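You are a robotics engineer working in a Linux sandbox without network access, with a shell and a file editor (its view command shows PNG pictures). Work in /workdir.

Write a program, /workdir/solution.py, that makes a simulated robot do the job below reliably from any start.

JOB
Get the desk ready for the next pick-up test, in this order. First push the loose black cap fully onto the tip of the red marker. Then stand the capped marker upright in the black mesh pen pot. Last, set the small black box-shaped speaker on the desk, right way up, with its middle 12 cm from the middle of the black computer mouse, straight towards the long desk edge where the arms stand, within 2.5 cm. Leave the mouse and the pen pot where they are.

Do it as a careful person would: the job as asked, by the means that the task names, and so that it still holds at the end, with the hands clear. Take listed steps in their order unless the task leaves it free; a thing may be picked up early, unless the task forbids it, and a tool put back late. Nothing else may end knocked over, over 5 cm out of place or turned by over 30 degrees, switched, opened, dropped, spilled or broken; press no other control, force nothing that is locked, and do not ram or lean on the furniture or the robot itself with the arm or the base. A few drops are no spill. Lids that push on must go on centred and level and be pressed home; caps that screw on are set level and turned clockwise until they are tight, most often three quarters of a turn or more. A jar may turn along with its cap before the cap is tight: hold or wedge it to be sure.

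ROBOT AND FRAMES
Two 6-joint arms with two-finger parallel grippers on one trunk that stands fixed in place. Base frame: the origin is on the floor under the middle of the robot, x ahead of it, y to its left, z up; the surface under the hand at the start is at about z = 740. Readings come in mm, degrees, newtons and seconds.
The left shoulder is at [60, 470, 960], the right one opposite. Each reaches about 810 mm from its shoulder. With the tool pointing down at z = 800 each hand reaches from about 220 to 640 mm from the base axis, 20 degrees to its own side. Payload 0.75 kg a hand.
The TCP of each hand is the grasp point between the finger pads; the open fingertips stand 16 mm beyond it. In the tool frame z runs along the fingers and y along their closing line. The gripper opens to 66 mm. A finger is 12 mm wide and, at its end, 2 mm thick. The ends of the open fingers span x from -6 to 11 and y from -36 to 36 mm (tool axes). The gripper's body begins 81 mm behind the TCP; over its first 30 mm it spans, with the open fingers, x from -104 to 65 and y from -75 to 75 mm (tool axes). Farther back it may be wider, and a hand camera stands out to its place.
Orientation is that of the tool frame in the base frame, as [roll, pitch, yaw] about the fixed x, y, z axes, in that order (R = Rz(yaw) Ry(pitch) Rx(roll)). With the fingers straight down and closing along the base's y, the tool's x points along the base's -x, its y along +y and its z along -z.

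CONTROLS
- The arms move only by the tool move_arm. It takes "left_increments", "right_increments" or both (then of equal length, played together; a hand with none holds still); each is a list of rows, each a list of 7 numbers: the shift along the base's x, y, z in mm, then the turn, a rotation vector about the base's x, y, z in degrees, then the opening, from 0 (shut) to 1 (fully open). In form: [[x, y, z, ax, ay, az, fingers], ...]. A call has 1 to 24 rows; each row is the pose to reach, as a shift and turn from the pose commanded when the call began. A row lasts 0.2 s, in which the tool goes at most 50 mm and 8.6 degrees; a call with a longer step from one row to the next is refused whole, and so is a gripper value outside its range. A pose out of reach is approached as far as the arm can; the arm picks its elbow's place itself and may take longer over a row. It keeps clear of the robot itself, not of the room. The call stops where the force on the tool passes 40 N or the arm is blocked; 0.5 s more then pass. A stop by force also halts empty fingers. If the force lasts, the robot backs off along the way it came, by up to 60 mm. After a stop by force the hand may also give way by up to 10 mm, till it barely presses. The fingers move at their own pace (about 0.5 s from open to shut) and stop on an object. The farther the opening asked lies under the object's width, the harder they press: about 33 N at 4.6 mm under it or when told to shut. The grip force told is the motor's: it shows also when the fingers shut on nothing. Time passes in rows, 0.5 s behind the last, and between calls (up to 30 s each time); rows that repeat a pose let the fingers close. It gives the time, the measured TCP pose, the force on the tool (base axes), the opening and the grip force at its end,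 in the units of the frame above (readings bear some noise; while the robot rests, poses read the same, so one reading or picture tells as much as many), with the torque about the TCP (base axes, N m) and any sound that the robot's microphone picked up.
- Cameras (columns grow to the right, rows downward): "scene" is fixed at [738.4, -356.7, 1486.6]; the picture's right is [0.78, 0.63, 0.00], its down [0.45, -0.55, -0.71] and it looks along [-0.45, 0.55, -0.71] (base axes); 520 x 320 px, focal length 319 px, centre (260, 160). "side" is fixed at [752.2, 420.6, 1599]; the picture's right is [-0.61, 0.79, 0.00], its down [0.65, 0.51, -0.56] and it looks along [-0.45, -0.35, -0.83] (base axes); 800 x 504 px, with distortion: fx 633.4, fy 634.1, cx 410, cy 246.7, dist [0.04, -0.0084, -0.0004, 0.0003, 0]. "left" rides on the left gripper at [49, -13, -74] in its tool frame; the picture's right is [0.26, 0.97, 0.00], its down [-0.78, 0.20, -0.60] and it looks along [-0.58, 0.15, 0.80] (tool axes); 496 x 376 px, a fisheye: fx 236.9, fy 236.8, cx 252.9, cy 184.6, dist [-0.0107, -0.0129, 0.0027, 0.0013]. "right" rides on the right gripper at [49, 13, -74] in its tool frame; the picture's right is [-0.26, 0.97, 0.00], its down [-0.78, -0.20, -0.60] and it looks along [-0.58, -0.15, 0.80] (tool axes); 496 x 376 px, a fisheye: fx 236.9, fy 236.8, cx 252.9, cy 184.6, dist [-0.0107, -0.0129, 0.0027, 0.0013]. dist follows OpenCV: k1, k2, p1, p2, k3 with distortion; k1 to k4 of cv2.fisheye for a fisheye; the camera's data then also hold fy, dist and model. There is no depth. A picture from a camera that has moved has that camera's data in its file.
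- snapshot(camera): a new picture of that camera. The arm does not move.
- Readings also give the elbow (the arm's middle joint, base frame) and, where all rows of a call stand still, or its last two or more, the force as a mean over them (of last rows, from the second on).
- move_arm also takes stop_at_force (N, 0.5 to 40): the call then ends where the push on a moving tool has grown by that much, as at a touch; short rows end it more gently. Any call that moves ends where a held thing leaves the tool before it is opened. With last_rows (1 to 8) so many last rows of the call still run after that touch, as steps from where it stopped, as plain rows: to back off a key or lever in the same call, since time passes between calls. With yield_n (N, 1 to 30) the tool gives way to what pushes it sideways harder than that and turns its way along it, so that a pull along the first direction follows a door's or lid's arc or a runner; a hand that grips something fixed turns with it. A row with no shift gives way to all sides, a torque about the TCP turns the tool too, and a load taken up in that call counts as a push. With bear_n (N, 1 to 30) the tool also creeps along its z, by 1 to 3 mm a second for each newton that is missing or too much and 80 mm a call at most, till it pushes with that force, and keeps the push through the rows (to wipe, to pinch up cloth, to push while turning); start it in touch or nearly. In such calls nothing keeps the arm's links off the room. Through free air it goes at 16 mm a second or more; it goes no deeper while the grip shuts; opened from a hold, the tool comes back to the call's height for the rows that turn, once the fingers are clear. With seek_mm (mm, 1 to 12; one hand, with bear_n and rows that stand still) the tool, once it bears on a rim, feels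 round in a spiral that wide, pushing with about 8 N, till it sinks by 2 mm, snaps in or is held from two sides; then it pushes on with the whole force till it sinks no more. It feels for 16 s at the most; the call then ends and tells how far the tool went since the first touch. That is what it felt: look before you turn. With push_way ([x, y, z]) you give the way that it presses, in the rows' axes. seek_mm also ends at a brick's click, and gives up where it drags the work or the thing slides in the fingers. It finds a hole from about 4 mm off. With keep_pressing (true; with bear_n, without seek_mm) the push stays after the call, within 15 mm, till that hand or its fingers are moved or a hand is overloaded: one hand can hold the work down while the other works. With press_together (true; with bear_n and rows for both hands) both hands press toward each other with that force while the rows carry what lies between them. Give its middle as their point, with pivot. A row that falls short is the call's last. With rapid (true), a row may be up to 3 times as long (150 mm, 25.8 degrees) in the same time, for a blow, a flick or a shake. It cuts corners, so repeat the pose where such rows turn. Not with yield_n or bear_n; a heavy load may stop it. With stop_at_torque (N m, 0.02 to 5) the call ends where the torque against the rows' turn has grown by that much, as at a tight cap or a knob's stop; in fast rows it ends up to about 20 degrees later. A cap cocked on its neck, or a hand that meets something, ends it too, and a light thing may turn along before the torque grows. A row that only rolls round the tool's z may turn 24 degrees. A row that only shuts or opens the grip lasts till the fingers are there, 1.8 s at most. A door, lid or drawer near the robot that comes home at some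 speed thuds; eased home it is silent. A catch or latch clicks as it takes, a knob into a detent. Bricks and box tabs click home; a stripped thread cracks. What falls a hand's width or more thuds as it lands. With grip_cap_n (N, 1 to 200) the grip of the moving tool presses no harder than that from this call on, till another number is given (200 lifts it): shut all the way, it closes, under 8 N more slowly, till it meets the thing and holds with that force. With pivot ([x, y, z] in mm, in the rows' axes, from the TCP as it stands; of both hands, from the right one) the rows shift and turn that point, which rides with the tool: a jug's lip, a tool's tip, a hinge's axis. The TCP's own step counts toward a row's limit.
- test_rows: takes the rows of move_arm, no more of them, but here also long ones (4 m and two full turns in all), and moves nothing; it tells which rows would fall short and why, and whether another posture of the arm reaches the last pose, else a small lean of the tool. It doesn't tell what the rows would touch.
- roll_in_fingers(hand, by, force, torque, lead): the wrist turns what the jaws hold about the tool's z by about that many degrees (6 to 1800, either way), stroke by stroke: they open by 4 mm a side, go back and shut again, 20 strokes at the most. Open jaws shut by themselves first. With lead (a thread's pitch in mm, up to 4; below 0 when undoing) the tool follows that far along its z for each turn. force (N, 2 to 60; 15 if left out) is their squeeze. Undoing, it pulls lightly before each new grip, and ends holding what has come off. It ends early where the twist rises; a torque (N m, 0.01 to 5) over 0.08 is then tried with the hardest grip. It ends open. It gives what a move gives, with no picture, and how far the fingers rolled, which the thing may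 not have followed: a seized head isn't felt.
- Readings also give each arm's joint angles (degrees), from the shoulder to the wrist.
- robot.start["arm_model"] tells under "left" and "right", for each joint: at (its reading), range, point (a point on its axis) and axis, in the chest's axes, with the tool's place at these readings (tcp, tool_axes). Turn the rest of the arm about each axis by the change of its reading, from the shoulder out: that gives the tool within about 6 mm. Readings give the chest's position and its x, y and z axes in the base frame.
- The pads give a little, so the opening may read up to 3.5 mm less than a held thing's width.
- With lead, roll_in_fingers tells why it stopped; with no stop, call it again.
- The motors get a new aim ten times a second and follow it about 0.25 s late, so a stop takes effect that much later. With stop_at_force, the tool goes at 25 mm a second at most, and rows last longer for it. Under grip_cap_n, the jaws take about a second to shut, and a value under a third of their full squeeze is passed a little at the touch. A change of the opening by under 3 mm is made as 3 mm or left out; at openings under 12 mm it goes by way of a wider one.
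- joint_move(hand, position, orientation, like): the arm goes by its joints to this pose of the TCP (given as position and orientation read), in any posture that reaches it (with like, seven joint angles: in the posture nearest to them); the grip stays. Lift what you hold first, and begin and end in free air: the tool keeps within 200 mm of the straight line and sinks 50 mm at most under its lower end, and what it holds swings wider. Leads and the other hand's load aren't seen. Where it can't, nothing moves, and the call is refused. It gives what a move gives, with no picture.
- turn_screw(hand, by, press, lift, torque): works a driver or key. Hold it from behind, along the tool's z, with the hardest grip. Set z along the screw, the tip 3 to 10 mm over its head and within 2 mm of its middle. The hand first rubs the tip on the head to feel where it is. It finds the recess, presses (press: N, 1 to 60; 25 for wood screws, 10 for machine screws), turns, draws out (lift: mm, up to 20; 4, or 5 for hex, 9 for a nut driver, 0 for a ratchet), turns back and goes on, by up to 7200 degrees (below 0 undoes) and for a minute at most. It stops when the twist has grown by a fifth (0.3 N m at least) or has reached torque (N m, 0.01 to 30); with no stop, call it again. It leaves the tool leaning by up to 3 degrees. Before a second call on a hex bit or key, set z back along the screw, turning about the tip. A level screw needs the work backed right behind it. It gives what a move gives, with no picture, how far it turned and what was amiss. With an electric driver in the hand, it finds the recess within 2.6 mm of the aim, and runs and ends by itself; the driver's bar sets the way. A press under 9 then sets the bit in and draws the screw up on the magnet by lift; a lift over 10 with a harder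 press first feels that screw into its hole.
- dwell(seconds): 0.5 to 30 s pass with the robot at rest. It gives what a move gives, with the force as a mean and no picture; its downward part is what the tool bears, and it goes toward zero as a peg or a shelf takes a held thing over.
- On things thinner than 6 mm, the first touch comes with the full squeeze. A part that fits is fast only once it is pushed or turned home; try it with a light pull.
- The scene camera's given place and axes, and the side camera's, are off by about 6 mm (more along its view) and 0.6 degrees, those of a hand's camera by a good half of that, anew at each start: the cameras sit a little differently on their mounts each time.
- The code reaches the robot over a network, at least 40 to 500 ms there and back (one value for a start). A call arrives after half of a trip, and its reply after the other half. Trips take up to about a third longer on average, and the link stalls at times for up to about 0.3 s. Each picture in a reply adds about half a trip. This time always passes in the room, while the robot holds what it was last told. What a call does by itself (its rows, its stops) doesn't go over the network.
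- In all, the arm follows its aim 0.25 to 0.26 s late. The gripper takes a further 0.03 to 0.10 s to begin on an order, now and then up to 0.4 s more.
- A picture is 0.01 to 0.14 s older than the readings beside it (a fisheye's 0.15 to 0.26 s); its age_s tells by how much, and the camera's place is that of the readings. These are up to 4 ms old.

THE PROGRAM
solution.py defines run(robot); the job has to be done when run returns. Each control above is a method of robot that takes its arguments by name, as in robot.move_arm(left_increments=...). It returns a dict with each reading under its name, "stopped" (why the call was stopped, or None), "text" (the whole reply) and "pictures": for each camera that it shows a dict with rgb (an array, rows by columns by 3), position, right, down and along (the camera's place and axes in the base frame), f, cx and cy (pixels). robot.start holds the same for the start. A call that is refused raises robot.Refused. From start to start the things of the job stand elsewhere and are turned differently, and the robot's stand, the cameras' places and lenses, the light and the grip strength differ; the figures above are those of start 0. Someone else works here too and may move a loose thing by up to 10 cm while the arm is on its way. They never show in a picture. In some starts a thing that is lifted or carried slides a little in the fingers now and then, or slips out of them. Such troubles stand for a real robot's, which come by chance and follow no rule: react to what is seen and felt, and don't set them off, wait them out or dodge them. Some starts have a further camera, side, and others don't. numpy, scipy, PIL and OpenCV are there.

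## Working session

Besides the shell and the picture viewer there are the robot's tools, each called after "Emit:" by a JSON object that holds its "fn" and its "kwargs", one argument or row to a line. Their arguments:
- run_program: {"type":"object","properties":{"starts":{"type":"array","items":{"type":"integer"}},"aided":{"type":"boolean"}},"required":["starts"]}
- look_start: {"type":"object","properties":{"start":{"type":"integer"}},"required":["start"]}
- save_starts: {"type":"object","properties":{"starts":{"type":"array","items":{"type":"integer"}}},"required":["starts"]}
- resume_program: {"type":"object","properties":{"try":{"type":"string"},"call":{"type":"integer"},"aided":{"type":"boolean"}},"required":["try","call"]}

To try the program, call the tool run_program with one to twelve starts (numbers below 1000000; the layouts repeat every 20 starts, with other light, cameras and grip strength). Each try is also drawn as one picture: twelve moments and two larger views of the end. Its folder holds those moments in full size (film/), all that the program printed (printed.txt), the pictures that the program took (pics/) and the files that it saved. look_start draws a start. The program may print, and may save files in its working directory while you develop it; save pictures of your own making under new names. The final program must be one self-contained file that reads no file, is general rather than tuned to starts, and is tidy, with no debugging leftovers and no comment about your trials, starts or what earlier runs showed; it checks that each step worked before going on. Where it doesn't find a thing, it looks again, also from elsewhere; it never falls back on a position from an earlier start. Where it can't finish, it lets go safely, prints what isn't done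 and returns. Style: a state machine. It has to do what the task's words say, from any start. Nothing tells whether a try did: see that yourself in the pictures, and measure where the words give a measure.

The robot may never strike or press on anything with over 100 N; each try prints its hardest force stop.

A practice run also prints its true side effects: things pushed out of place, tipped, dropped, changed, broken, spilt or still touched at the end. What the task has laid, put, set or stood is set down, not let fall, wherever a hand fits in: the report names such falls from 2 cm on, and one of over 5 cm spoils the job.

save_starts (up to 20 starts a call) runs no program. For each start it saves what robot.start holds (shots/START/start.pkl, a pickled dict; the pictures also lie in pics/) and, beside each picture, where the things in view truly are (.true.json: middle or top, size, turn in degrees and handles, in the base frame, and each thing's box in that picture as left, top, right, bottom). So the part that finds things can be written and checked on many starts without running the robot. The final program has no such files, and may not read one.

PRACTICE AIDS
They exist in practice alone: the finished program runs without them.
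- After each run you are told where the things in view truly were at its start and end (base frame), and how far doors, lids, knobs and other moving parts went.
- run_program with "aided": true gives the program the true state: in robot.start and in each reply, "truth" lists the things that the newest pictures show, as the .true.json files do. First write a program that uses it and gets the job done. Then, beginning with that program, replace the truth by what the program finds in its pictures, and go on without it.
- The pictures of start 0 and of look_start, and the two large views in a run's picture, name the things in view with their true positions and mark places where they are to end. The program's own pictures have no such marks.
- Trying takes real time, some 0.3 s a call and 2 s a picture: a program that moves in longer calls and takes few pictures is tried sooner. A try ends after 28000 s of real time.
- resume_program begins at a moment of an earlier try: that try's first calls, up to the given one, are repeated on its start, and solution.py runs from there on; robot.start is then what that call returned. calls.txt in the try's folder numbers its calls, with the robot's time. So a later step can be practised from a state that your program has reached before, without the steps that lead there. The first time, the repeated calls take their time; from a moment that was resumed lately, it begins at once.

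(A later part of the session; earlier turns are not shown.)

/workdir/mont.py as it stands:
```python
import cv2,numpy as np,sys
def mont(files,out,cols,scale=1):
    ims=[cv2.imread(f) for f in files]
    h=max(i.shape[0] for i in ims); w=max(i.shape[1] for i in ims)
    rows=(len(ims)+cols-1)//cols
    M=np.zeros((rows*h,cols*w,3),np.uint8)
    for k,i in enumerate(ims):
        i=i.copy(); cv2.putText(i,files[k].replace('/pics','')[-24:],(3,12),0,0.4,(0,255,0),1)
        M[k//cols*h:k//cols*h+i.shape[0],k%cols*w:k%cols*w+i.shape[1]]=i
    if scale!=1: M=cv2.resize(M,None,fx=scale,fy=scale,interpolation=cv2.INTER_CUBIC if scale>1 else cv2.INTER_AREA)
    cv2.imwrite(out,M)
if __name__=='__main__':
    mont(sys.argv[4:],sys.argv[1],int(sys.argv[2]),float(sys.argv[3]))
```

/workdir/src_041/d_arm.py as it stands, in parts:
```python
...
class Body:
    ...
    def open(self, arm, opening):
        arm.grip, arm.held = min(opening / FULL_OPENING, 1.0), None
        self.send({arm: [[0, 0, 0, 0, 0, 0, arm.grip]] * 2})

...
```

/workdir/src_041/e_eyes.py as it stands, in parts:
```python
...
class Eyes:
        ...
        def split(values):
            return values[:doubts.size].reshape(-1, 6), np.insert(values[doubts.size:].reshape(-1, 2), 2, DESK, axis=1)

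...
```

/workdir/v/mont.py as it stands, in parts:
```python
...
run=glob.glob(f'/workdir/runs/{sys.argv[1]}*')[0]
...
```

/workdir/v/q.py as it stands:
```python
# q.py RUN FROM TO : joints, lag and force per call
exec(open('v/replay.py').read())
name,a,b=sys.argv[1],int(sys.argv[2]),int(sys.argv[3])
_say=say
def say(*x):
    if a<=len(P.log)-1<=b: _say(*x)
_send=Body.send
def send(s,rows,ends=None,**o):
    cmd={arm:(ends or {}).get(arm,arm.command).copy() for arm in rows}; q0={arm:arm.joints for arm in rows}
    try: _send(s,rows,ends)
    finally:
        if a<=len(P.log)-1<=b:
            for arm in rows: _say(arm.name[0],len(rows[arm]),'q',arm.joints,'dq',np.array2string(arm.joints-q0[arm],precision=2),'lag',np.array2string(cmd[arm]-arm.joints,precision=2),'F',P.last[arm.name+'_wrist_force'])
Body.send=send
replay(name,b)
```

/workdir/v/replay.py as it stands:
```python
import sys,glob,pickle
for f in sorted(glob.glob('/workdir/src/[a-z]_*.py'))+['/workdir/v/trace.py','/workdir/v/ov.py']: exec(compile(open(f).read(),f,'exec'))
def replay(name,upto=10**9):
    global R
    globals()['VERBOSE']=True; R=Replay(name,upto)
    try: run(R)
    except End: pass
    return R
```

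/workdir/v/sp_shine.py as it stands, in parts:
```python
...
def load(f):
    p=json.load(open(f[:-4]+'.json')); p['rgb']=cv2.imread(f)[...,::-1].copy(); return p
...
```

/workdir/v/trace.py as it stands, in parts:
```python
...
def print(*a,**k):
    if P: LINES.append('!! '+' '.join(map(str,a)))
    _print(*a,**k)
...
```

View /workdir/runs/041_start60/film.png

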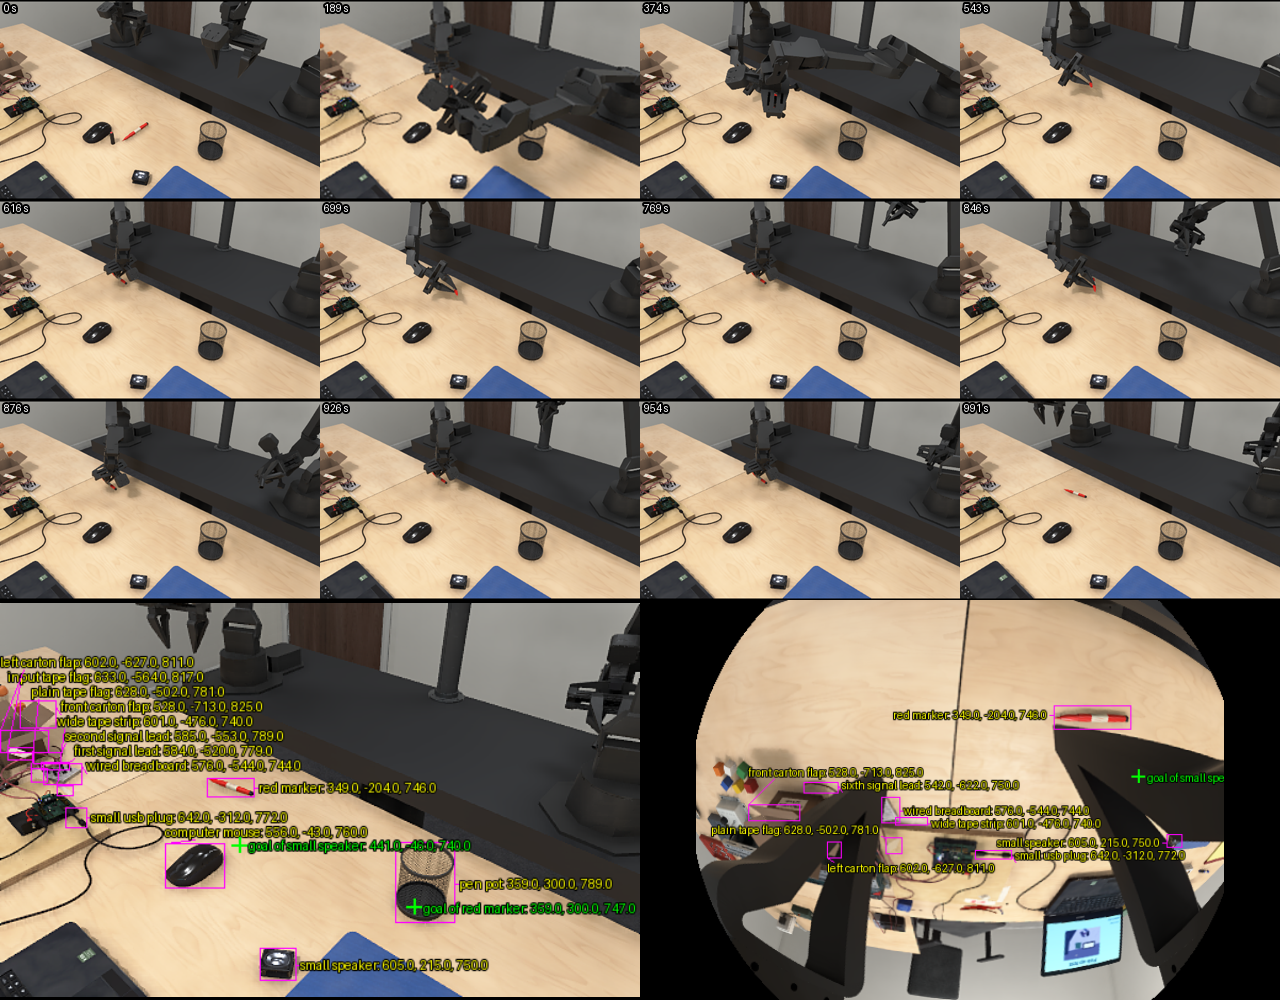

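```bash
cd /workdir && sed -n 80,92p runs/041_start60/calls.txt | cut -c1-400; python3 - <<'E'
import pickle
L=pickle.load(open('runs/041_start60/log.pkl','rb'))
for i in (79,83,84,85):
    print(i,{k:v for k,v in L[i][2].items() if k not in('truth','pictures')})
E
```

```text
80 131.6 s move_arm
81 131.7 s snapshot
82 131.8 s snapshot
83 133.4 s move_arm
84 134.2 s move_arm
85 134.9 s move_arm
86 135.7 s move_arm
87 136.5 s move_arm
88 137.3 s move_arm
89 137.4 s snapshot
90 137.5 s snapshot
91 138.7 s move_arm
92 139.5 s move_arm
79 {'stopped': None, 't': 130.8, 'left_position': [339.1, -89.8, 864.0], 'left_orientation': [134.2, -41.7, 28.9], 'left_wrist_force': [-5.6, 18.4, 4.4], 'left_ft_torque': [0.09, -0.04, 0.23], 'left_opening': 12.2, 'left_grip_force': 32.8, 'left_joint angles': [75.0, 43.2, 0.0, 81.2, -81.0, 39.0, -33.8], 'left_elbow': [125.1, 230.1, 1138.0], 'right_position': [465.1, -117.6, 861.2], 'right_orientation': [117.3, -17.8, -164.0], 'right_wrist_force': [-12.2, -4.4, 2.7], 'right_ft_torque': [-0.22, -0.17, -0.23], 'right_opening': 10.6, 'right_grip_force': 33.1, 'right_joint angles': [21.5, 49.0, 0.0, 74.0, 66.2, 79.0, -11.6], 'right_elbow': [306.9, -373.2, 1112.0], "left joints allow a turn about the tool's z of": [140.0, -210.0], 'chest position': [-0.1, -0.0, 960.0], 'chest axes': [[1.0, 0.0, 0.0], [0.0, 1.0, 0.0], [0.0, 0.0, 1.0]]}
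83 {'stopped': None, 't': 133.4, 'left_position': [333.7, -99.0, 858.5], 'left_orientation': [132.3, -43.5, 31.1], 'left_wrist_force': [-3.0, 17.9, 5.0], 'left_ft_torque': [-0.09, 0.32, -0.3], 'left_opening': 12.2, 'left_grip_force': 32.9, 'left_joint angles': [76.4, 45.9, 0.0, 78.6, -83.0, 42.0, -31.6], 'left_elbow': [120.0, 220.0, 1125.9], 'left hand out of reach, approached as far as the arm can': "row 3 (row 3: the arm would meet the robot's body; short by 7.0 mm and 1.0 degrees)", 'right_position': [465.4, -117.6, 861.4], 'right_orientation': [117.3, -17.8, -164.0], 'right_wrist_force': [-10.2, -3.5, 2.6], 'right_ft_torque': [-0.21, -0.23, -0.18], 'right_opening': 10.6, 'right_grip_force': 33.1, 'right_joint angles': [21.5, 49.0, 0.0, 73.9, 66.2, 79.0, -11.6], 'right_elbow': [306.9, -373.2, 1112.0], "left joints allow a turn about the tool's z of": [0.0, -200.0], 'chest position': [-0.1, -0.0, 960.0], 'chest axes': [[1.0, 0.0, 0.0], [0.0, 1.0, 0.0], [0.0, 0.0, 1.0]]}
84 {'stopped': None, 't': 134.2, 'left_position': [333.7, -99.2, 858.7], 'left_orientation': [132.2, -43.5, 31.1], 'left_wrist_force': [-2.4, 16.6, 3.9], 'left_ft_torque': [-0.12, 0.28, -0.28], 'left_opening': 12.2, 'left_grip_force': 33.1, 'left_joint angles': [76.4, 45.9, 0.0, 78.5, -83.0, 42.0, -31.6], 'left_elbow': [120.0, 220.0, 1125.9], 'left hand out of reach, approached as far as the arm can': "row 1 (row 1: the arm would meet the robot's body; short by 8.0 mm and 1.0 degrees)", 'right_position': [465.5, -117.6, 861.4], 'right_orientation': [117.3, -17.8, -164.0], 'right_wrist_force': [-9.3, -2.6, 3.3], 'right_ft_torque': [-0.19, -0.17, -0.22], 'right_opening': 10.6, 'right_grip_force': 33.2, 'right_joint angles': [21.5, 49.0, 0.0, 73.9, 66.2, 79.0, -11.6], 'right_elbow': [306.9, -373.2, 1112.0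], "left joints allow a turn about the tool's z of": [0.0, -200.0], 'chest position': [-0.1, -0.0, 960.0], 'chest axes': [[1.0, 0.0, 0.0], [0.0, 1.0, 0.0], [0.0, 0.0, 1.0]]}
85 {'stopped': None, 't': 134.9, 'left_position': [333.7, -99.4, 858.8], 'left_orientation': [132.2, -43.5, 31.1], 'left_wrist_force': [-2.4, 17.4, 4.8], 'left_ft_torque': [-0.07, 0.3, -0.27], 'left_opening': 12.2, 'left_grip_force': 33.0, 'left_joint angles': [76.5, 46.0, 0.0, 78.5, -83.1, 42.0, -31.6], 'left_elbow': [120.0, 220.0, 1125.9], 'left hand out of reach, approached as far as the arm can': "row 1 (row 1: the arm would meet the robot's body; short by 8.0 mm and 1.0 degrees)", 'right_position': [465.6, -117.6, 861.4], 'right_orientation': [117.3, -17.8, -164.0], 'right_wrist_force': [-9.6, -2.5, 2.5], 'right_ft_torque': [-0.18, -0.13, -0.13], 'right_opening': 10.6, 'right_grip_force': 32.5, 'right_joint angles': [21.5, 49.0, 0.0, 73.9, 66.2, 79.0, -11.6], 'right_elbow': [306.9, -373.2, 1112.0], "left joints allow a turn about the tool's z of": [0.0, -200.0], 'chest position': [-0.1, -0.0, 960.0], 'chest axes': [[1.0, 0.0, 0.0], [0.0, 1.0, 0.0], [0.0, 0.0, 1.0]]}
```

```bash
cd /workdir && cat v/mont.py; python3 v/mont.py 041_start60 89 90 117 118
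```

```text
# mont.py RUN call... : the pictures taken at these calls
import sys,cv2,numpy as np,glob,pickle
run=glob.glob(f'/workdir/runs/{sys.argv[1]}*')[0]
log=pickle.load(open(run+'/log.pkl','rb'))
files={c:sorted(glob.glob(f'{run}/pics/*_{c}.png'),key=lambda f:int(f.split('/')[-1].split('_')[0])) for c in('left','right','scene','side')}
at={}
for i,(n,k,r) in enumerate(log):
    for c in (r.get('pictures') or {}): at.setdefault(i,[]).append(files[c].pop(0))
ims=[]
for n in sys.argv[2:]:
    im=cv2.imread(at[int(n)][0]); h=400; im=cv2.resize(im,(int(im.shape[1]*h/im.shape[0]),h)); cv2.putText(im,n,(3,14),0,0.5,(0,255,0),1); ims.append(im)
cv2.imwrite('/workdir/v/a.png',np.hstack(ims))
```

```bash
cd /workdir && cat > v/reach.py <<'E'
import pickle,glob,sys,numpy as np
from scipy.spatial.transform import Rotation as R
np.set_printoptions(precision=0,suppress=True)
keys=set()
for f in sorted(glob.glob('runs/*/log.pkl')):
    if f.split('/')[1][:3]<(sys.argv[1] if len(sys.argv)>1 else '0'): continue
    try: L=pickle.load(open(f,'rb'))
    except Exception as e: continue
    n=0
    for i,e in enumerate(L):
        r=e[2]
        if not isinstance(r,dict): continue
        keys|=set(r)
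        for k in r:
            if 'reach' in k:
                n+=1
                if n<3:
                    h=k.split()[0]; p=np.array(r[h+'_position']); A=R.from_euler('xyz',r[h+'_orientation'],degrees=True).as_matrix()
                    print(f.split('/')[1],i,h,r[k][-75:],p,'z',(A[:,2]*100),'el',np.array(r[h+'_elbow']))
    if n>2: print('   ...',n)
print(keys)
E
python3 v/reach.py 015 | cut -c1-220
```

```text
022_start6 444 left oint 2 at its end (1 is at the shoulder); short by 13.0 mm and 1.0 degrees) [517. 142. 789.] z [ 49.  67. -56.] el [ 246.  231. 1004.]
022_start6 449 left joint 2 at its end (1 is at the shoulder); short by 9.0 mm and 1.0 degrees) [520. 142. 782.] z [ 50.  65. -57.] el [ 247.  232. 1004.]
023_start26 422 left m can't take that pose from this posture; short by 14.0 mm and 7.0 degrees) [522. 151. 784.] z [ 53. -35. -77.] el [ 250.  337. 1160.]
023_start26 427 left joint 2 at its end (1 is at the shoulder); short by 8.0 mm and 4.0 degrees) [556. 321. 852.] z [32. 94.  9.] el [ 298.  284. 1007.]
   ... 41
023_start6 819 left rm can't take that pose from this posture; short by 0.0 mm and 3.0 degrees) [516. 136. 765.] z [ 49.  46. -74.] el [ 248.  247. 1053.]
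024_start26 1555 left rm can't take that pose from this posture; short by 0.0 mm and 3.0 degrees) [476. 155. 766.] z [-16. -24. -96.] el [ 288.  334. 1112.]
041_start60 83 left ow 3: the arm would meet the robot's body; short by 7.0 mm and 1.0 degrees) [334. -99. 858.] z [ 78. -39. -49.] el [ 120.  220. 1126.]
041_start60 84 left ow 1: the arm would meet the robot's body; short by 8.0 mm and 1.0 degrees) [334. -99. 859.] z [ 78. -40. -49.] el [ 120.  220. 1126.]
   ... 109
041_start62 264 left joint 2 at its end (1 is at the shoulder); short by 8.0 mm and 1.0 degrees) [ 339. -103.  767.] z [ 11. -15. -98.] el [ 190.  196. 1003.]
{'right_ft_torque', 'stopped in row 2 (right hand)', 'right_wrist_force', 'the left upper arm leant on something, up to 22 N', 'left_wrist_force', 'truth', 'stopped in row 4 (right hand)', 'stopped', 'arm_model', 'stoppe
```

```bash
cd /workdir && python3 - <<'E'
import pickle,glob,sys,numpy as np,collections,re
C=collections.Counter()
for f in sorted(glob.glob('runs/*/log.pkl')):
    if f.split('/')[1][:3]<'020': continue
    try: L=pickle.load(open(f,'rb'))
    except Exception as e: continue
    for i,e in enumerate(L):
        r=e[2]
        for k in r:
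            kk=re.sub(r'\d+','N',k)
            C[kk]+=1
            if 'leant' in k: print(f,i,k,r[k])
for k,v in C.most_common(): print(v,k)
E
grep -n "STOPPED" -B6 -A3 runs/041_start62/trace.txt | cut -c1-200;  grep -n "STOPPED" -B8 -A3 runs/041_start64/trace.txt | cut -c1-200
```

```text
runs/041_start60/log.pkl 656 the left upper arm leant on something, up to 27 N 
runs/041_start60/log.pkl 661 the left upper arm leant on something, up to 27 N 
runs/041_start60/log.pkl 667 the left upper arm leant on something, up to 23 N 
runs/041_start60/log.pkl 668 the left upper arm leant on something, up to 22 N 
runs/041_start60/log.pkl 669 the left upper arm leant on something, up to 22 N 
runs/041_start60/log.pkl 670 the left upper arm leant on something, up to 23 N 
runs/041_start60/log.pkl 671 the left upper arm leant on something, up to 23 N 
runs/041_start60/log.pkl 672 the left upper arm leant on something, up to 23 N 
runs/041_start60/log.pkl 673 the left upper arm leant on something, up to 23 N 
runs/041_start60/log.pkl 674 the left upper arm leant on something, up to 23 N 
runs/041_start60/log.pkl 675 the left upper arm leant on something, up to 23 N 
runs/041_start60/log.pkl 680 the left upper arm leant on something, up to 23 N 
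37330 stopped
37330 truth
37330 pictures
24600 t
24600 left_position
24600 left_orientation
24600 left_wrist_force
24600 left_ft_torque
24600 left_opening
24600 left_grip_force
24600 left_joint angles
24600 left_elbow
24600 right_position
24600 right_orientation
24600 right_wrist_force
24600 right_ft_torque
24600 right_opening
24600 right_grip_force
24600 right_joint angles
24600 right_elbow
24600 chest position
24600 chest axes
21087 left joints allow a turn about the tool's z of
12730 taken
4762 left_mean force
4762 right_mean force
4115 right joints allow a turn about the tool's z of
1824 stops so far
155 left hand out of reach, approached as far as the arm can
65 arm_model
45 heard
23 stopped in row N (left hand)
12 the left upper arm leant on something, up to N N
6 stopped in row N (right hand)
11-[28 56s]    seen mou 0.73 e4 | pot 0.73 e4 | spe 1.30 e3 | cap 0.75 e4
12-[34 71s]    seen mou 0.79 e4 | pot 0.50 e4 | spe 1.36 e2 | cap 0.63 e3
13-[39 80s]    seen mou 1.29 e4 | pot 0.35 e6 | spe 1.46 e5 | cap 1.30 e5
14-[39 80s]    close cap [499.  23.] h0 s0.87 e[-1. -7.] z-1 skew [-0.9  1.8  0.8]
15-[44 87s]    seen mou 1.28 e6 | spe 1.43 e6 | cap 1.38 e6
16-[44 87s]    close cap [496.  22.] h0 s0.96 e[-4. -8.] z-0 skew [-0.7  2.9  1.1]
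17:[51 100s]    STOPPED stopped in row 2 (left hand): the force on the tool passed its limit at 40 N (the readings are from after the stop); the commanded pose is now the measured one
18-!! fetch_parts: stopped in row 2 (left hand): the force on the tool passed its limit at 40 N (the readings are from after the stop); the commanded pose is now the measured one
19-[51 100s] == recover
20-[52 101s] == survey
--
80-[252 439s]    seen mou 1.02 e6 | pot 0.56 e5
81-[253 439s]    in_fingers [(0.76, array([-0.5, -0.4, -0.9,  0.2, -0.4])), (0.85, array([-8.4, -1. , -9.5, 21.3, -1.5]))]
82-[265 467s]    touch 2.2 [2.8, -6.8, 3.8]
83-[270 476s]    in_fingers [(0.38, array([15.5,  5.3, -0.4, -4. , -1.9])), (0.85, array([ 13.1,  -0.4, -17.1,  -4.4,  -1. ]))]
84-[272 481s] == survey
85-[276 481s]    seen mou 1.23 e4 | pot 0.56 e3 | spe 2.13 e3
86:[277 490s]    STOPPED stopped in row 14 (left hand): the force on the tool passed its limit at 40 N (the readings are from after the stop); the commanded pose is now the measured one
87-!! survey: stopped in row 14 (left hand): the force on the tool passed its limit at 40 N (the readings are from after the stop); the commanded pose is now the measured one
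88-[277 490s] == recover
89-[277 490s] == survey
7-[17 31s]    close mar [468.  50.] h-1 s0.95 e[ 5. -0.] z-3 skew [-0.8 -2.1  0.4]
8-[28 55s]    touch 2.5 [10.9, -13.1, 11.7]
9-[30 58s]    shut left 10.4 30.1
10-[31 60s] == pass_on
11-[35 60s]    seen mou 0.71 e4 | spe 0.70 e4 | cap 0.68 e6 | pot 0.48 e7
12-[43 85s]    seen mou 0.71 e1 | spe 0.90 e2 | cap 0.66 e3
13-[44 85s]    in_fingers [(0.56, array([-1. ,  0.1, -4.2, -3.5, -0.3])), (0.54, array([-0.2,  1.3, -8.2, -3. , -0. ]))]
14-[53 106s]    touch 0.6 [9.5, -18.5, 7.8]
15:[56 113s]    STOPPED stopped in row 15 (left hand): the force on the tool passed its limit at 40 N (the readings are from after the stop); the commanded pose is now the measured one
16-!! pass_on: stopped in row 15 (left hand): the force on the tool passed its limit at 40 N (the readings are from after the stop); the commanded pose is now the measured one
17-[56 113s] == recover
18-[56 113s] == survey
```

```bash
cd /workdir && python3 v/q.py 041_start62 45 56 | cut -c1-200;  python3 v/q.py 041_start62 253 279 | cut -c1-200; python3 v/q.py 041_start64 50 58 | cut -c1-200
```

```text
[45 93s] l 2 q [-51.2  49.4  67.3  26.4  39.  -47.3] dq [ 0.12  3.88 -4.2   1.94 -1.2  -1.53] lag [ 0.03  1.47 -1.26  0.3   0.66  0.04] F [-7.6, 7.5, 9.8]
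[46 94s] l 2 q [-51.2  48.8  68.9  26.3  37.7 -47.5] dq [-0.01 -0.58  1.55 -0.11 -1.3  -0.18] lag [ 0.16  2.06 -0.29  0.02  1.02  0.74] F [10.3, -15.1, 15.4]
[47 95s] l 2 q [-51.3  48.8  68.8  25.8  38.4 -46.5] dq [-0.02 -0.02 -0.02 -0.46  0.77  0.97] lag [ 0.27  2.86 -1.43  0.35  1.56  0.41] F [-10.5, 10.1, 16.5]
[48 96s] l 2 q [-51.2  49.1  68.1  26.   38.8 -46.5] dq [ 0.01  0.38 -0.72  0.2   0.41  0.02] lag [ 0.38  3.29 -1.02  0.82  1.32 -0.15] F [-12.4, 12.1, 20.4]
[49 97s] l 2 q [-51.2  49.2  68.3  26.7  38.5 -47.8] dq [ 0.02  0.04  0.14  0.66 -0.34 -1.25] lag [0.47 3.68 0.09 0.32 1.06 0.73] F [4.4, -11.9, 25.1]
[50 99s] l 4 q [-51.2  50.2  66.5  26.1  38.3 -47.4] dq [ 0.08  1.06 -1.79 -0.61 -0.23  0.4 ] lag [ 0.79  5.11 -0.63  0.07  1.13  1.7 ] F [-15.5, 11.8, 32.9]
[51 100s]    STOPPED stopped in row 2 (left hand): the force on the tool passed its limit at 40 N (the readings are from after the stop); the commanded pose is now the measured one
[51 100s] l 2 q [-50.8  50.1  66.7  26.2  37.7 -47.4] dq [ 0.31 -0.15  0.21  0.12 -0.6  -0.02] lag [0.8  6.62 0.2  0.28 2.12 2.48] F [0.9, -1.3, 2.8]
fetch_parts: stopped in row 2 (left hand): the force on the tool passed its limit at 40 N (the readings are from after the stop); the commanded pose is now the measured one
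[51 100s] == recover
[52 101s] l 4 q [-50.9  48.3  65.7  24.3  41.2 -45.1] dq [-0.07 -1.81 -0.96 -1.88  3.51  2.32] lag [ 0.07 -2.09 -0.06 -0.1  -0.17  0.14] F [-2.3, 1.8, -8.1]
[52 101s] == survey
[56 101s]    seen mou 1.24 e6 | spe 1.51 e6 | cap 1.11 e6
[56 101s] l 18 q [-50.9  48.3  65.7  24.3  41.2 -45.1] dq [0. 0. 0. 0. 0. 0.] lag [ 10.46 -50.48  36.78 -24.42  37.02  45.2 ] F [-2.3, 1.8, -8.1]
fetch_parts: stopped in row 2 (left hand): the force on the tool passed its limit at 40 N (the readings are from after the stop); the commanded pose is now the measured one
[253 439s]    in_fingers [(0.76, array([-0.5, -0.4, -0.9,  0.2, -0.4])), (0.85, array([-8.4, -1. , -9.5, 21.3, -1.5]))]
[254 449s] l 24 q [-64.4  66.8  30.8   2.1  69.2  -5.7] dq [ -0.12   9.55 -20.14  -1.17  19.66   0.28] lag [-0.27  1.61 -1.4   0.63  0.74 -0.19] F [1.4, -5.1, 3.9]
[255 452s] l 9 q [-64.4  70.5  24.1   1.9  75.2  -5.6] dq [-0.01  3.7  -6.64 -0.23  6.04  0.11] lag [-0.32  1.54 -2.13  0.64  0.83 -0.2 ] F [-13.1, 27.7, 1.4]
[256 453s] l 2 q [-64.4  70.4  23.7   2.4  75.   -5.4] dq [ 0.   -0.11 -0.45  0.53 -0.2   0.16] lag [-0.47  1.66 -3.14  0.64  1.18 -0.26] F [-10.6, 23.9, -0.2]
[257 454s] l 2 q [-64.4  70.7  22.4   1.9  75.7  -5.2] dq [-0.04  0.34 -1.31 -0.52  0.72  0.23] lag [-0.55  1.32 -1.82  0.47  0.74 -0.49] F [-7.8, 15.3, 1.3]
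[258 455s] l 2 q [-64.6  70.4  24.5   2.2  75.   -5.4] dq [-0.13 -0.34  2.13  0.26 -0.76 -0.24] lag [-0.53  1.66 -2.43  0.72  1.07 -0.72] F [5.2, -9.2, 2.7]
[259 456s] l 2 q [-64.6  70.6  22.8   2.1  75.9  -5.6] dq [-0.01  0.26 -1.76 -0.02  0.9  -0.16] lag [-0.2   1.4  -2.26  0.4   0.77 -0.61] F [-12.6, 24.0, 0.9]
[260 458s] l 5 q [-64.6  70.4  25.7   1.9  74.   -5.7] dq [ 0.01 -0.22  2.94 -0.26 -1.84 -0.1 ] lag [-0.18  2.34 -4.9   0.63  2.75 -0.18] F [6.3, -14.2, 1.3]
[261 460s] l 5 q [-64.6  70.5  24.9   2.   74.4  -5.7] dq [ 0.    0.06 -0.82  0.14  0.37 -0.02] lag [-0.18  2.54 -3.84  0.79  1.88 -0.18] F [2.8, -7.0, 4.6]
[262 461s] l 5 q [-64.5  70.6  25.7   2.3  73.8  -5.7] dq [ 0.05  0.09  0.86  0.26 -0.63  0.05] lag [-0.23  2.74 -4.52  0.54  2.03 -0.24] F [-11.5, 23.7, 3.6]
[263 463s] l 5 q [-64.6  70.6  26.6   2.2  72.6  -5.9] dq [-0.11 -0.01  0.9  -0.13 -1.2  -0.21] lag [-0.15  3.06 -5.28  0.37  2.78 -0.05] F [-5.1, 12.1, 3.5]
[264 465s] l 5 q [-64.7  70.6  27.1   2.   71.7  -5.9] dq [-0.03  0.04  0.44 -0.15 -0.9  -0.  ] lag [-0.09  3.36 -5.64  0.53  3.27 -0.06] F [-8.9, 16.9, 0.4]
[265 467s] l 9 q [-64.6  70.   27.3   2.2  71.1  -5.8] dq [ 0.07 -0.59  0.2   0.17 -0.6   0.11] lag [-0.17  4.31 -5.81  0.66  3.47 -0.19] F [2.8, -6.8, 3.8]
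[265 467s]    touch 2.2 [2.8, -6.8, 3.8]
[266 470s] l 9 q [-64.6  69.6  28.1   2.2  71.5  -5.8] dq [-0.   -0.46  0.85  0.03  0.42 -0.01] lag [-0.16  4.02 -6.78  0.62  3.93 -0.14] F [6.1, -12.9, -0.7]
[267 471s] l 2 q [-64.6  69.7  29.    2.2  71.2  -5.8] dq [-0.02  0.14  0.85  0.05 -0.28 -0.06] lag [-0.14  3.88 -7.63  0.58  4.21 -0.08] F [5.5, -11.4, -1.3]
[268 474s] l 13 q [-64.6  68.9  24.9   1.9  74.7  -5.8] dq [ 0.01 -0.76 -4.09 -0.3   3.52  0.05] lag [-0.15  3.56 -4.43  0.55  2.65 -0.06] F [4.2, -6.4, 4.2]
[269 476s] l 2 q [-64.6  68.7  26.7   2.1  73.3  -5.5] dq [-0.02 -0.21  1.83  0.12 -1.41  0.29] lag [-0.09  3.77 -4.82  0.9   2.63 -0.08] F [3.7, -9.8, 4.4]
[270 476s]    in_fingers [(0.38, array([15.5,  5.3, -0.4, -4. , -1.9])), (0.85, array([ 13.1,  -0.4, -17.1,  -4.4,  -1. ]))]
[271 477s] l 2 q [-64.6  68.7  27.1   2.1  72.8  -5.5] dq [ 0.02 -0.01  0.4   0.01 -0.49  0.  ] lag [-0.11  3.78 -5.23  0.89  3.12 -0.08] F [4.5, -9.5, 3.9]
[272 481s] l 17 q [-64.9  62.8  31.1   2.4  76.6  -5.7] dq [-0.29 -5.93  4.    0.35  3.78 -0.17] lag [-0.28  0.78 -2.36  0.56  1.68 -0.21] F [12.8, -27.6, -2.8]
[272 481s] == survey
[276 481s]    seen mou 1.23 e4 | pot 0.56 e3 | spe 2.13 e3
[277 490s]    STOPPED stopped in row 14 (left hand): the force on the tool passed its limit at 40 N (the readings are from after the stop); the commanded pose is now the measured one
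[277 490s] l 24 q [-62.1  53.   33.2   2.   78.7  -4.9] dq [ 2.73 -9.77  2.06 -0.48  2.13  0.8 ] lag [  3.07 -10.48  11.51   0.16  -0.03   0.54] F [2.6, -3.9, 4.3]
survey: stopped in row 14 (left hand): the force on the tool passed its limit at 40 N (the readings are from after the stop); the commanded pose is now the measured one
[277 490s] == recover
[277 490s] == survey
[50 100s] l 9 q [-63.8  68.7  31.8  -3.4  68.4  -1.6] dq [-0.14 -0.22  0.26  0.35 -0.01  0.23] lag [-0.17  2.56 -6.66  0.73  3.57 -0.68] F [7.2, -13.5, 1.4]
[51 103s] l 9 q [-64.   69.   31.3  -3.3  68.3  -1.9] dq [-0.15  0.3  -0.55  0.07 -0.16 -0.25] lag [-0.02  2.64 -6.09  0.65  3.34 -0.4 ] F [-14.2, 27.8, 3.7]
[52 104s] l 5 q [-63.7  69.6  30.2  -3.8  68.5  -1.8] dq [ 0.27  0.52 -1.08 -0.48  0.24  0.04] lag [ 0.01  2.51 -5.02  0.83  2.73 -0.42] F [2.3, -6.7, 3.4]
[53 106s] l 5 q [-63.6  69.   31.5  -3.6  67.2  -1.6] dq [ 0.06 -0.55  1.36  0.15 -1.29  0.28] lag [-0.35  3.47 -6.43  0.97  3.66 -0.67] F [9.5, -18.5, 7.8]
[53 106s]    touch 0.6 [9.5, -18.5, 7.8]
[54 108s] l 5 q [-63.7  70.4  28.5  -3.3  69.1  -1.5] dq [-0.02  1.38 -3.03  0.3   1.87  0.05] lag [-0.33  1.65 -3.36  0.68  2.18 -0.75] F [0.3, 1.1, 3.3]
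[55 109s] l 2 q [-63.7  70.4  28.6  -3.3  69.1  -1.5] dq [-0.04  0.05  0.09 -0.    0.06 -0.04] lag [-0.29  1.61 -3.45  0.68  2.12 -0.71] F [2.1, -4.1, 2.4]
[56 113s]    STOPPED stopped in row 15 (left hand): the force on the tool passed its limit at 40 N (the readings are from after the stop); the commanded pose is now the measured one
[56 113s] l 17 q [-63.4  62.5  35.7  -3.1  70.   -1.1] dq [ 0.28 -7.97  7.06  0.21  0.85  0.45] lag [ 0.11 -0.26 -2.16  0.55  2.82 -0.15] F [-15.0, 30.5, 0.2]
pass_on: stopped in row 15 (left hand): the force on the tool passed its limit at 40 N (the readings are from after the stop); the commanded pose is now the measured one
[56 113s] == recover
[56 113s] == survey
```

```bash
cd /workdir && grep -n "take speaker" -A14 runs/041_start63/trace.txt | head -48 | cut -c1-200; grep -n "stand_marker" -A22 runs/041_start63/trace.txt | cut -c1-200
```

```text
52:[155 236s] == take speaker left 12.0 (-10, 5, -24, 20, -35, -43) ['right']
53-[160 246s]    seen mou 1.80 e6 | pot 1.09 e6 | spe 1.57 e5
54-[165 257s]    seen mou 1.71 e7 | spe 1.30 e5 | pot 0.43 e458
55-[165 257s]    close None
56-!! fetch_speaker: the speaker is not where it was
57-[165 257s] == recover
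58-[165 257s] == survey
59-[170 268s]    seen mou 1.83 e6 | pot 1.08 e6 | spe 1.58 e6
60-[175 277s]    seen mou 1.84 e5 | pot 1.08 e6 | spe 1.97 e5 | mar 0.49 e54
61-[175 277s]    red_in True
62:[175 277s] == take speaker left 12.1 (-10, 5, -24, 20, -35, -43) ['right']
63-[180 287s]    seen mou 1.81 e6 | pot 1.09 e6 | spe 1.59 e6
64-[185 297s]    seen mou 1.64 e4 | spe 1.12 e3 | pot 0.42 e468
65-[185 297s]    close None
66-!! fetch_speaker: the speaker is not where it was
67-[185 297s] == recover
68-[185 297s] == survey
69-[190 308s]    seen mou 1.75 e6 | pot 1.08 e6 | spe 1.58 e6
70-[195 318s]    seen mou 1.84 e5 | pot 1.07 e6 | spe 1.96 e5 | mar 0.50 e53
71-[195 318s]    red_in True
72:[195 318s] == take speaker left 12.1 (-10, 5, -24, 20, -35, -43) ['right']
73-[200 329s]    seen mou 1.79 e6 | pot 1.08 e6 | spe 1.58 e6
74-[205 340s]    seen mou 1.63 e8 | spe 1.13 e6 | pot 0.38 e458
75-[205 340s]    close None
76-!! fetch_speaker: the speaker is not where it was
77-[205 340s] == recover
78-[205 340s] == survey
79-[210 351s]    seen mou 1.84 e6 | pot 1.07 e7 | spe 1.59 e6
80-[215 359s]    seen mou 1.82 e6 | pot 1.08 e6 | spe 1.58 e6 | mar 0.50 e54
81-[215 359s]    red_in True
82:[215 359s] == take speaker left 12.1 (-10, 5, -24, 20, -35, -43) ['right']
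83-[220 368s]    seen mou 1.83 e6 | pot 1.08 e6 | spe 1.58 e6
84-[225 377s]    seen mou 1.66 e8 | spe 1.30 e6 | pot 0.42 e468
85-[225 377s]    close None
86-!! fetch_speaker: the speaker is not where it was
87-[225 377s] == recover
88-[225 377s] == survey
89-[230 386s]    seen mou 1.84 e6 | pot 1.07 e6 | spe 1.57 e6
90-[235 394s]    seen mou 1.81 e5 | pot 1.09 e6 | spe 1.97 e5 | mar 0.50 e54
91-[235 394s]    red_in True
92:[235 394s] == take speaker left 12.1 (-10, 5, -24, 20, -35, -43) ['right']
93-[240 402s]    seen mou 1.80 e6 | pot 1.09 e6 | spe 1.57 e6
94-[245 411s]    seen mou 1.67 e5 | spe 1.12 e4 | pot 0.44 e469
95-[245 411s]    close None
96-!! fetch_speaker: the speaker is not where it was
97-[245 411s] == recover
98-[245 411s] == survey
99-[250 421s]    seen mou 1.78 e6 | pot 1.08 e6 | spe 1.58 e6
38:[109 162s] == stand_marker
39-[113 162s]    seen mou 0.86 e9 | pot 1.35 e9 | spe 1.15 e8
40-[119 176s]    seen mou 1.23 e9 | pot 0.76 e10 | spe 1.15 e9
41-[121 186s]    in_fingers [(0.87, array([-0.1,  0.2,  0.1,  0.1,  0.1])), (0.92, array([-3.3,  0.7, -3. ,  0.7,  0.3]))]
42-[125 186s]    seen mou 1.84 e6 | pot 1.10 e7 | spe 1.52 e6
43-[125 186s]    close pot [315. 205.] h0 s0.57 e[-9. -7.] z0 skew [-2.   3.8  2.2]
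44-[132 198s]    seen mou 1.26 e7 | pot 1.19 e8 | spe 1.42 e7
45-[132 198s]    close pot [323. 207.] h0 s0.56 e[-1. -5.] z2 skew [-3.3  3.5  2.7]
46-[138 211s]    touch -1.9 [0.2, -2.7, 14.8]
47-[141 215s] == survey
48-[145 215s]    seen mou 1.21 e8 | pot 1.08 e8 | spe 1.19 e7
49-[150 226s]    seen mou 1.82 e5 | pot 1.18 e6 | spe 1.57 e5
50-[155 236s]    seen mou 1.83 e4 | pot 1.07 e6 | spe 1.96 e5 | mar 0.50 e53
51-[155 236s]    red_in True
52-[155 236s] == take speaker left 12.0 (-10, 5, -24, 20, -35, -43) ['right']
53-[160 246s]    seen mou 1.80 e6 | pot 1.09 e6 | spe 1.57 e5
54-[165 257s]    seen mou 1.71 e7 | spe 1.30 e5 | pot 0.43 e458
55-[165 257s]    close None
56-!! fetch_speaker: the speaker is not where it was
57-[165 257s] == recover
58-[165 257s] == survey
59-[170 268s]    seen mou 1.83 e6 | pot 1.08 e6 | spe 1.58 e6
60-[175 277s]    seen mou 1.84 e5 | pot 1.08 e6 | spe 1.97 e5 | mar 0.49 e54
```

```bash
cd /workdir && cat src/c_vision.py; cat v/replay.py; python3 v/mont.py 041_start63 164 184; python3 v/mont.py 041_start62 43 55; python3 - <<'E'
import subprocess,cv2,numpy as np
subprocess.run('python3 v/mont.py 041_start63 164 184',shell=True); a=cv2.imread('v/a.png')
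subprocess.run('python3 v/mont.py 041_start62 43 55',shell=True); b=cv2.imread('v/a.png')
w=max(a.shape[1],b.shape[1]); p=lambda x:np.pad(x,((0,0),(0,w-x.shape[1]),(0,0)))
cv2.imwrite('v/a.png',np.vstack([p(a),p(b)]))
E
```

```text
# ---------------------------------------------------------------- vision

def camera_pose(picture):
    return frame(picture['right'], np.array(picture['down'], float)), np.array(picture['position'], float)


class View:
    """One picture, as maps of what is black, what is red and what the robot does not hide.

    The camera may truly be turned about `pivot`; `skew` is the best guess of that turn.
    """

    def __init__(self, picture, axes, eye, pivot=None, skew=np.zeros(3), doubt=0.0):
        self.axes, self.eye = axes, eye
        self.focal = np.array([picture['f'], picture.get('fy', picture['f'])], float)
        self.centre = np.array([picture['cx'], picture['cy']], float)
        self.fisheye = picture.get('model') == 'fisheye'
        self.dist = np.array(picture.get('dist', np.zeros(5)), float)
        self.pivot = self.eye if pivot is None else pivot
        self.skew, self.doubt = skew, doubt
        rgb = cv2.GaussianBlur(np.asarray(picture['rgb'], np.float32), (0, 0), 0.6)
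        red, green, blue = np.moveaxis(rgb, -1, 0)
        value = rgb.max(-1)
        redness = (red - np.maximum(green, blue)) / (red + green + 25)
        wood = (red > 1.12 * blue) & (redness < 0.22) & (value > 0.55 * np.percentile(value, 97))
        bright, tint = (np.median(value[wood]), np.median(redness[wood])) if wood.sum() > 500 else (190.0, 0.08)
        self.light = value / bright
        self.maps = [np.clip((0.72 - self.light) / 0.42, 0, 1), np.clip((redness - tint - 0.07) / 0.28, 0, 1)]
        self.open = np.zeros(value.shape, np.float32)
        self.open[1:-1, 1:-1] = 1
        if self.fisheye:
            rows, columns = np.indices(value.shape)
            self.open[np.hypot(columns - self.centre[0], rows - self.centre[1]) > 1.03 * self.focal[0]] = 0

    def project(self, points):
        v = (points - self.eye) @ self.axes
        k = self.dist
        if self.fisheye:
            radius = np.hypot(v[..., 0], v[..., 1]) + 1e-9
            angle = np.arctan2(radius, v[..., 2])
            a = np.minimum(angle, 1.4) ** 2
            flat = v[..., :2] * (angle * (1 + a * (k[0] + a * (k[1] + a * (k[2] + a * k[3])))) / radius)[..., None]
        else:
            x, y = np.moveaxis(v[..., :2] / np.maximum(v[..., 2:], 1), -1, 0)
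            r = np.minimum(x * x + y * y, 2)
            gain = 1 + r * (k[0] + r * (k[1] + r * k[4]))
            flat = np.stack([x * gain + 2 * k[2] * x * y + k[3] * (r + 2 * x * x),
                             y * gain + k[2] * (r + 2 * y * y) + 2 * k[3] * x * y], -1)
        return flat * self.focal + self.centre

    def unskew(self, axes, origin, skew):
        """Where a true pose appears to be, if the camera is truly turned by `skew`."""
        back = turn(-skew)
        return back @ axes, self.pivot + apply(back, origin - self.pivot)

    def hide(self, centres, radii):
        """Mark what lies behind these spheres as not seen."""
        depths = (centres - self.eye) @ self.axes[:, 2]
        ranges = norm(centres - self.eye)
        for pixel, radius, depth, far in zip(self.project(centres), radii, depths, ranges):
            if depth > 0.3 * far and far > 1.5 * radius:
                size = self.focal[0] * radius / (far if self.fisheye else depth)
                cv2.circle(self.open, (int(pixel[0]), int(pixel[1])), int(size + 1.5), 0, -1)

    @staticmethod
    def read(image, pixels):
        return map_coordinates(image, [pixels[..., 1], pixels[..., 0]], order=1)

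    def colour_at(self, colours, pixels):
        """Each outline point's own colour; the points run along the second last axis of `pixels`."""
        values = np.zeros(pixels.shape[:-1])
        for colour in np.unique(colours):
            values[..., colours == colour] = self.read(self.maps[colour], pixels[..., colours == colour, :])
        return values

    def across(self, points, normals):
        """Pixels of outline points, the outward way in the picture, and the pixels per mm."""
        pixels = self.project(points)
        return pixels, unit(self.project(points + 0.1 * normals) - pixels), self.focal[0] / norm(points - self.eye)

    def match(self, points, normals, colours, band):
        """How well outlines part the colour within them from its lack without: 1 at best."""
        pixels, outward, scale = self.across(points, normals)
        step = outward * np.maximum(band * scale, 1.0)[..., None]
        inner, outer = pixels - 0.8 * step, pixels + 1.3 * step
        seen = self.read(self.open, inner) * self.read(self.open, outer)
        contrast = self.colour_at(colours, inner) - self.colour_at(colours, outer)
        return (seen * contrast).sum(-1) / np.maximum(seen.sum(-1), 0.7 * len(colours))

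    def edges(self, points, normals, colours, reach):
        """For outline points: pixel, outward way, how far out the colour's edge lies, and its strength."""
        pixels, outward, scale = self.across(points, normals)
        reach = max(2.0, reach * np.median(scale))
        steps = np.arange(-int(reach) - 3, int(reach) + 3.1, 0.5)
        lines = pixels + steps[:, None, None] * outward
        fall = -np.gradient(self.colour_at(colours, lines), axis=0) * (self.read(self.open, lines) > 0.9)
        smooth = cv2.GaussianBlur(fall, (1, 9), 0, sigmaY=1.5)
        best = np.argmax(smooth * np.exp(-0.7 * (steps[:, None] / reach) ** 2), axis=0)
        near = np.maximum(fall, 0) * (abs(steps[:, None] - steps[best]) < 2.1)
        strength = near.sum(0)
        offset = (near * steps[:, None]).sum(0) / (strength + 1e-9)
        usable = self.read(self.open, pixels) * self.read(self.open, pixels + offset[:, None] * outward)
        return pixels, outward, offset, np.clip((strength - 0.2) / 0.4, 0, 1) * (usable > 0.9)


def placed(view, outline, axes, origin):
    """An outline in the base frame; of many poses, the rim that the middle one shows is used for all."""
    middle = axes.size // 18
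    points, normals, colours = outline((view.eye - origin.reshape(-1, 3)[middle]) @ axes.reshape(-1, 3, 3)[middle])
    return points @ inverse(axes) + origin[..., None, :], normals @ inverse(axes), colours


@dataclass
class Sight:
    """An outline in a view, with the function that turns parameters into its axes and origin."""
    view: View
    outline: object
    pose: object

    def score(self, values, band=1.8):
        return self.view.match(*placed(self.view, self.outline, *self.pose(values)), band)


def search(sights, prior, spread, count=1200):
    """The parameters that fit best, of many drawn ever more narrowly from their covariance."""
    random, root = np.random.default_rng(0), np.linalg.cholesky(spread)
    best = np.zeros(len(prior))
    for width in (1.4, 0.7, 0.3):
        draws = best + width * random.normal(size=(count, len(prior)))
        draws[count // 2] = best
        scores = sum(sight.score(prior + draws @ root.T, 1.5 + width) for sight in sights)
        best = draws[np.argmax(scores - 0.002 * dot(draws, draws))]
    return prior + root @ best


def fit(sights, prior, spread, first=None, reaches=(6, 4, 3, 2, 1.5, 1.5)):
    """Adjust parameters till the outlines lie on the pictures' edges; gives them and their covariance."""
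    count, extra = len(prior), len(sights)
    values = np.array(prior if first is None else first, float)
    stiffness = 4 * np.eye(count + extra)
    stiffness[:count, :count] = np.linalg.inv(spread)
    nudges = 0.01 * np.vstack([np.zeros(count), np.eye(count)])
    for reach in reaches:
        parts = []
        for sight, blur in zip(sights, np.eye(extra)):
            points, normals, colours = placed(sight.view, sight.outline, *sight.pose(values + nudges))
            pixels, outward, offset, weight = sight.view.edges(points[0], normals[0], colours, reach)
            slopes = dot(sight.view.project(points[1:]) - pixels, outward).T / 0.01
            parts.append((np.hstack([slopes, np.tile(blur, (len(slopes), 1))]), offset, weight))
        slopes, offset, weight = joined(*parts)
        pull = stiffness @ np.append(prior - values, np.zeros(extra))
        step = np.zeros(count + extra)
        for softness in (2 * reach, reach, 0.7 * reach, 0.7 * reach):
            trust = 0.7 * weight / (1 + ((offset - slopes @ step) / softness) ** 2) ** 2
            normal = slopes.T @ (slopes * trust[:, None]) + stiffness
            step = np.linalg.solve(normal, slopes.T @ (trust * offset) + pull)
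        values += step[:count]
    return values, np.linalg.inv(normal)[:count, :count]


def refine(view, thing, within=None):
    """Fit a thing's place, heading and height, and the camera's skew, to one view.

    With `within`, the thing is known to be about that near to the given place, and is searched for there.
    """
    shape = thing.shape
    sight = Sight(view, shape.outline, lambda v: view.unskew(*shape.pose(v[..., :3], v[..., 3]), v[..., 4:]))
    doubt = np.array([within or 80, within or 80, 1.1 * view.doubt, 6 if within else 30, *[view.doubt] * 3]) + 0.01
    prior = np.r_[thing.xy, DESK, thing.heading, view.skew], np.diag(doubt ** 2)
    values, _ = fit([sight], *prior, search([sight], *prior) if within else None)
    return Thing(shape, values[:3], values[3] if shape.period else 0.0, float(sight.score(values)), values[4:])


def find(view, shape, area=WORK_AREA, count=3):
    """The places within an area where a shape fits one view best, the best first."""
    spots = grid(*[np.arange(low, high, 5) for low, high in area.T], [DESK])
    tiles = (spots[:, :2] - area[0]) // 100 @ [1, 100]
    colour = view.maps[shape.colour] * view.open
    trials = []
    for heading in np.arange(0, shape.period or 1, 10 if shape.size[0] > 120 else 15):
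        probes = view.unskew(np.eye(3), spots + about(Z, heading) @ shape.probe, view.skew)[1]
        likely = view.read(colour, view.project(probes)) > 0.4
        for tile in np.unique(tiles[likely]):
            bases = spots[likely & (tiles == tile)]
            poses = view.unskew(*shape.pose(bases, np.full(len(bases), heading)), view.skew)
            points, normals, colours = placed(view, shape.outline, *poses)
            scores = view.match(points[:, ::2], normals[:, ::2], colours[::2], 3.5)
            trials += [Thing(shape, bases[k], heading, scores[k]) for k in np.argsort(-scores)[:3]]
    seeds = []
    for trial in best_first(trials):
        if trial.score > 0.15 and len(seeds) < count and not any(trial.near(seed, 20, 50) for seed in seeds):
            seeds.append(trial)
    return best_first(refine(view, seed) for seed in seeds)


def best_first(things):
    return sorted(things, key=lambda thing: -thing.score)


import sys,glob,pickle
for f in sorted(glob.glob('/workdir/src/[a-z]_*.py'))+['/workdir/v/trace.py','/workdir/v/ov.py']: exec(compile(open(f).read(),f,'exec'))
def replay(name,upto=10**9):
    global R
    globals()['VERBOSE']=True; R=Replay(name,upto)
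    try: run(R)
    except End: pass
    return R
```

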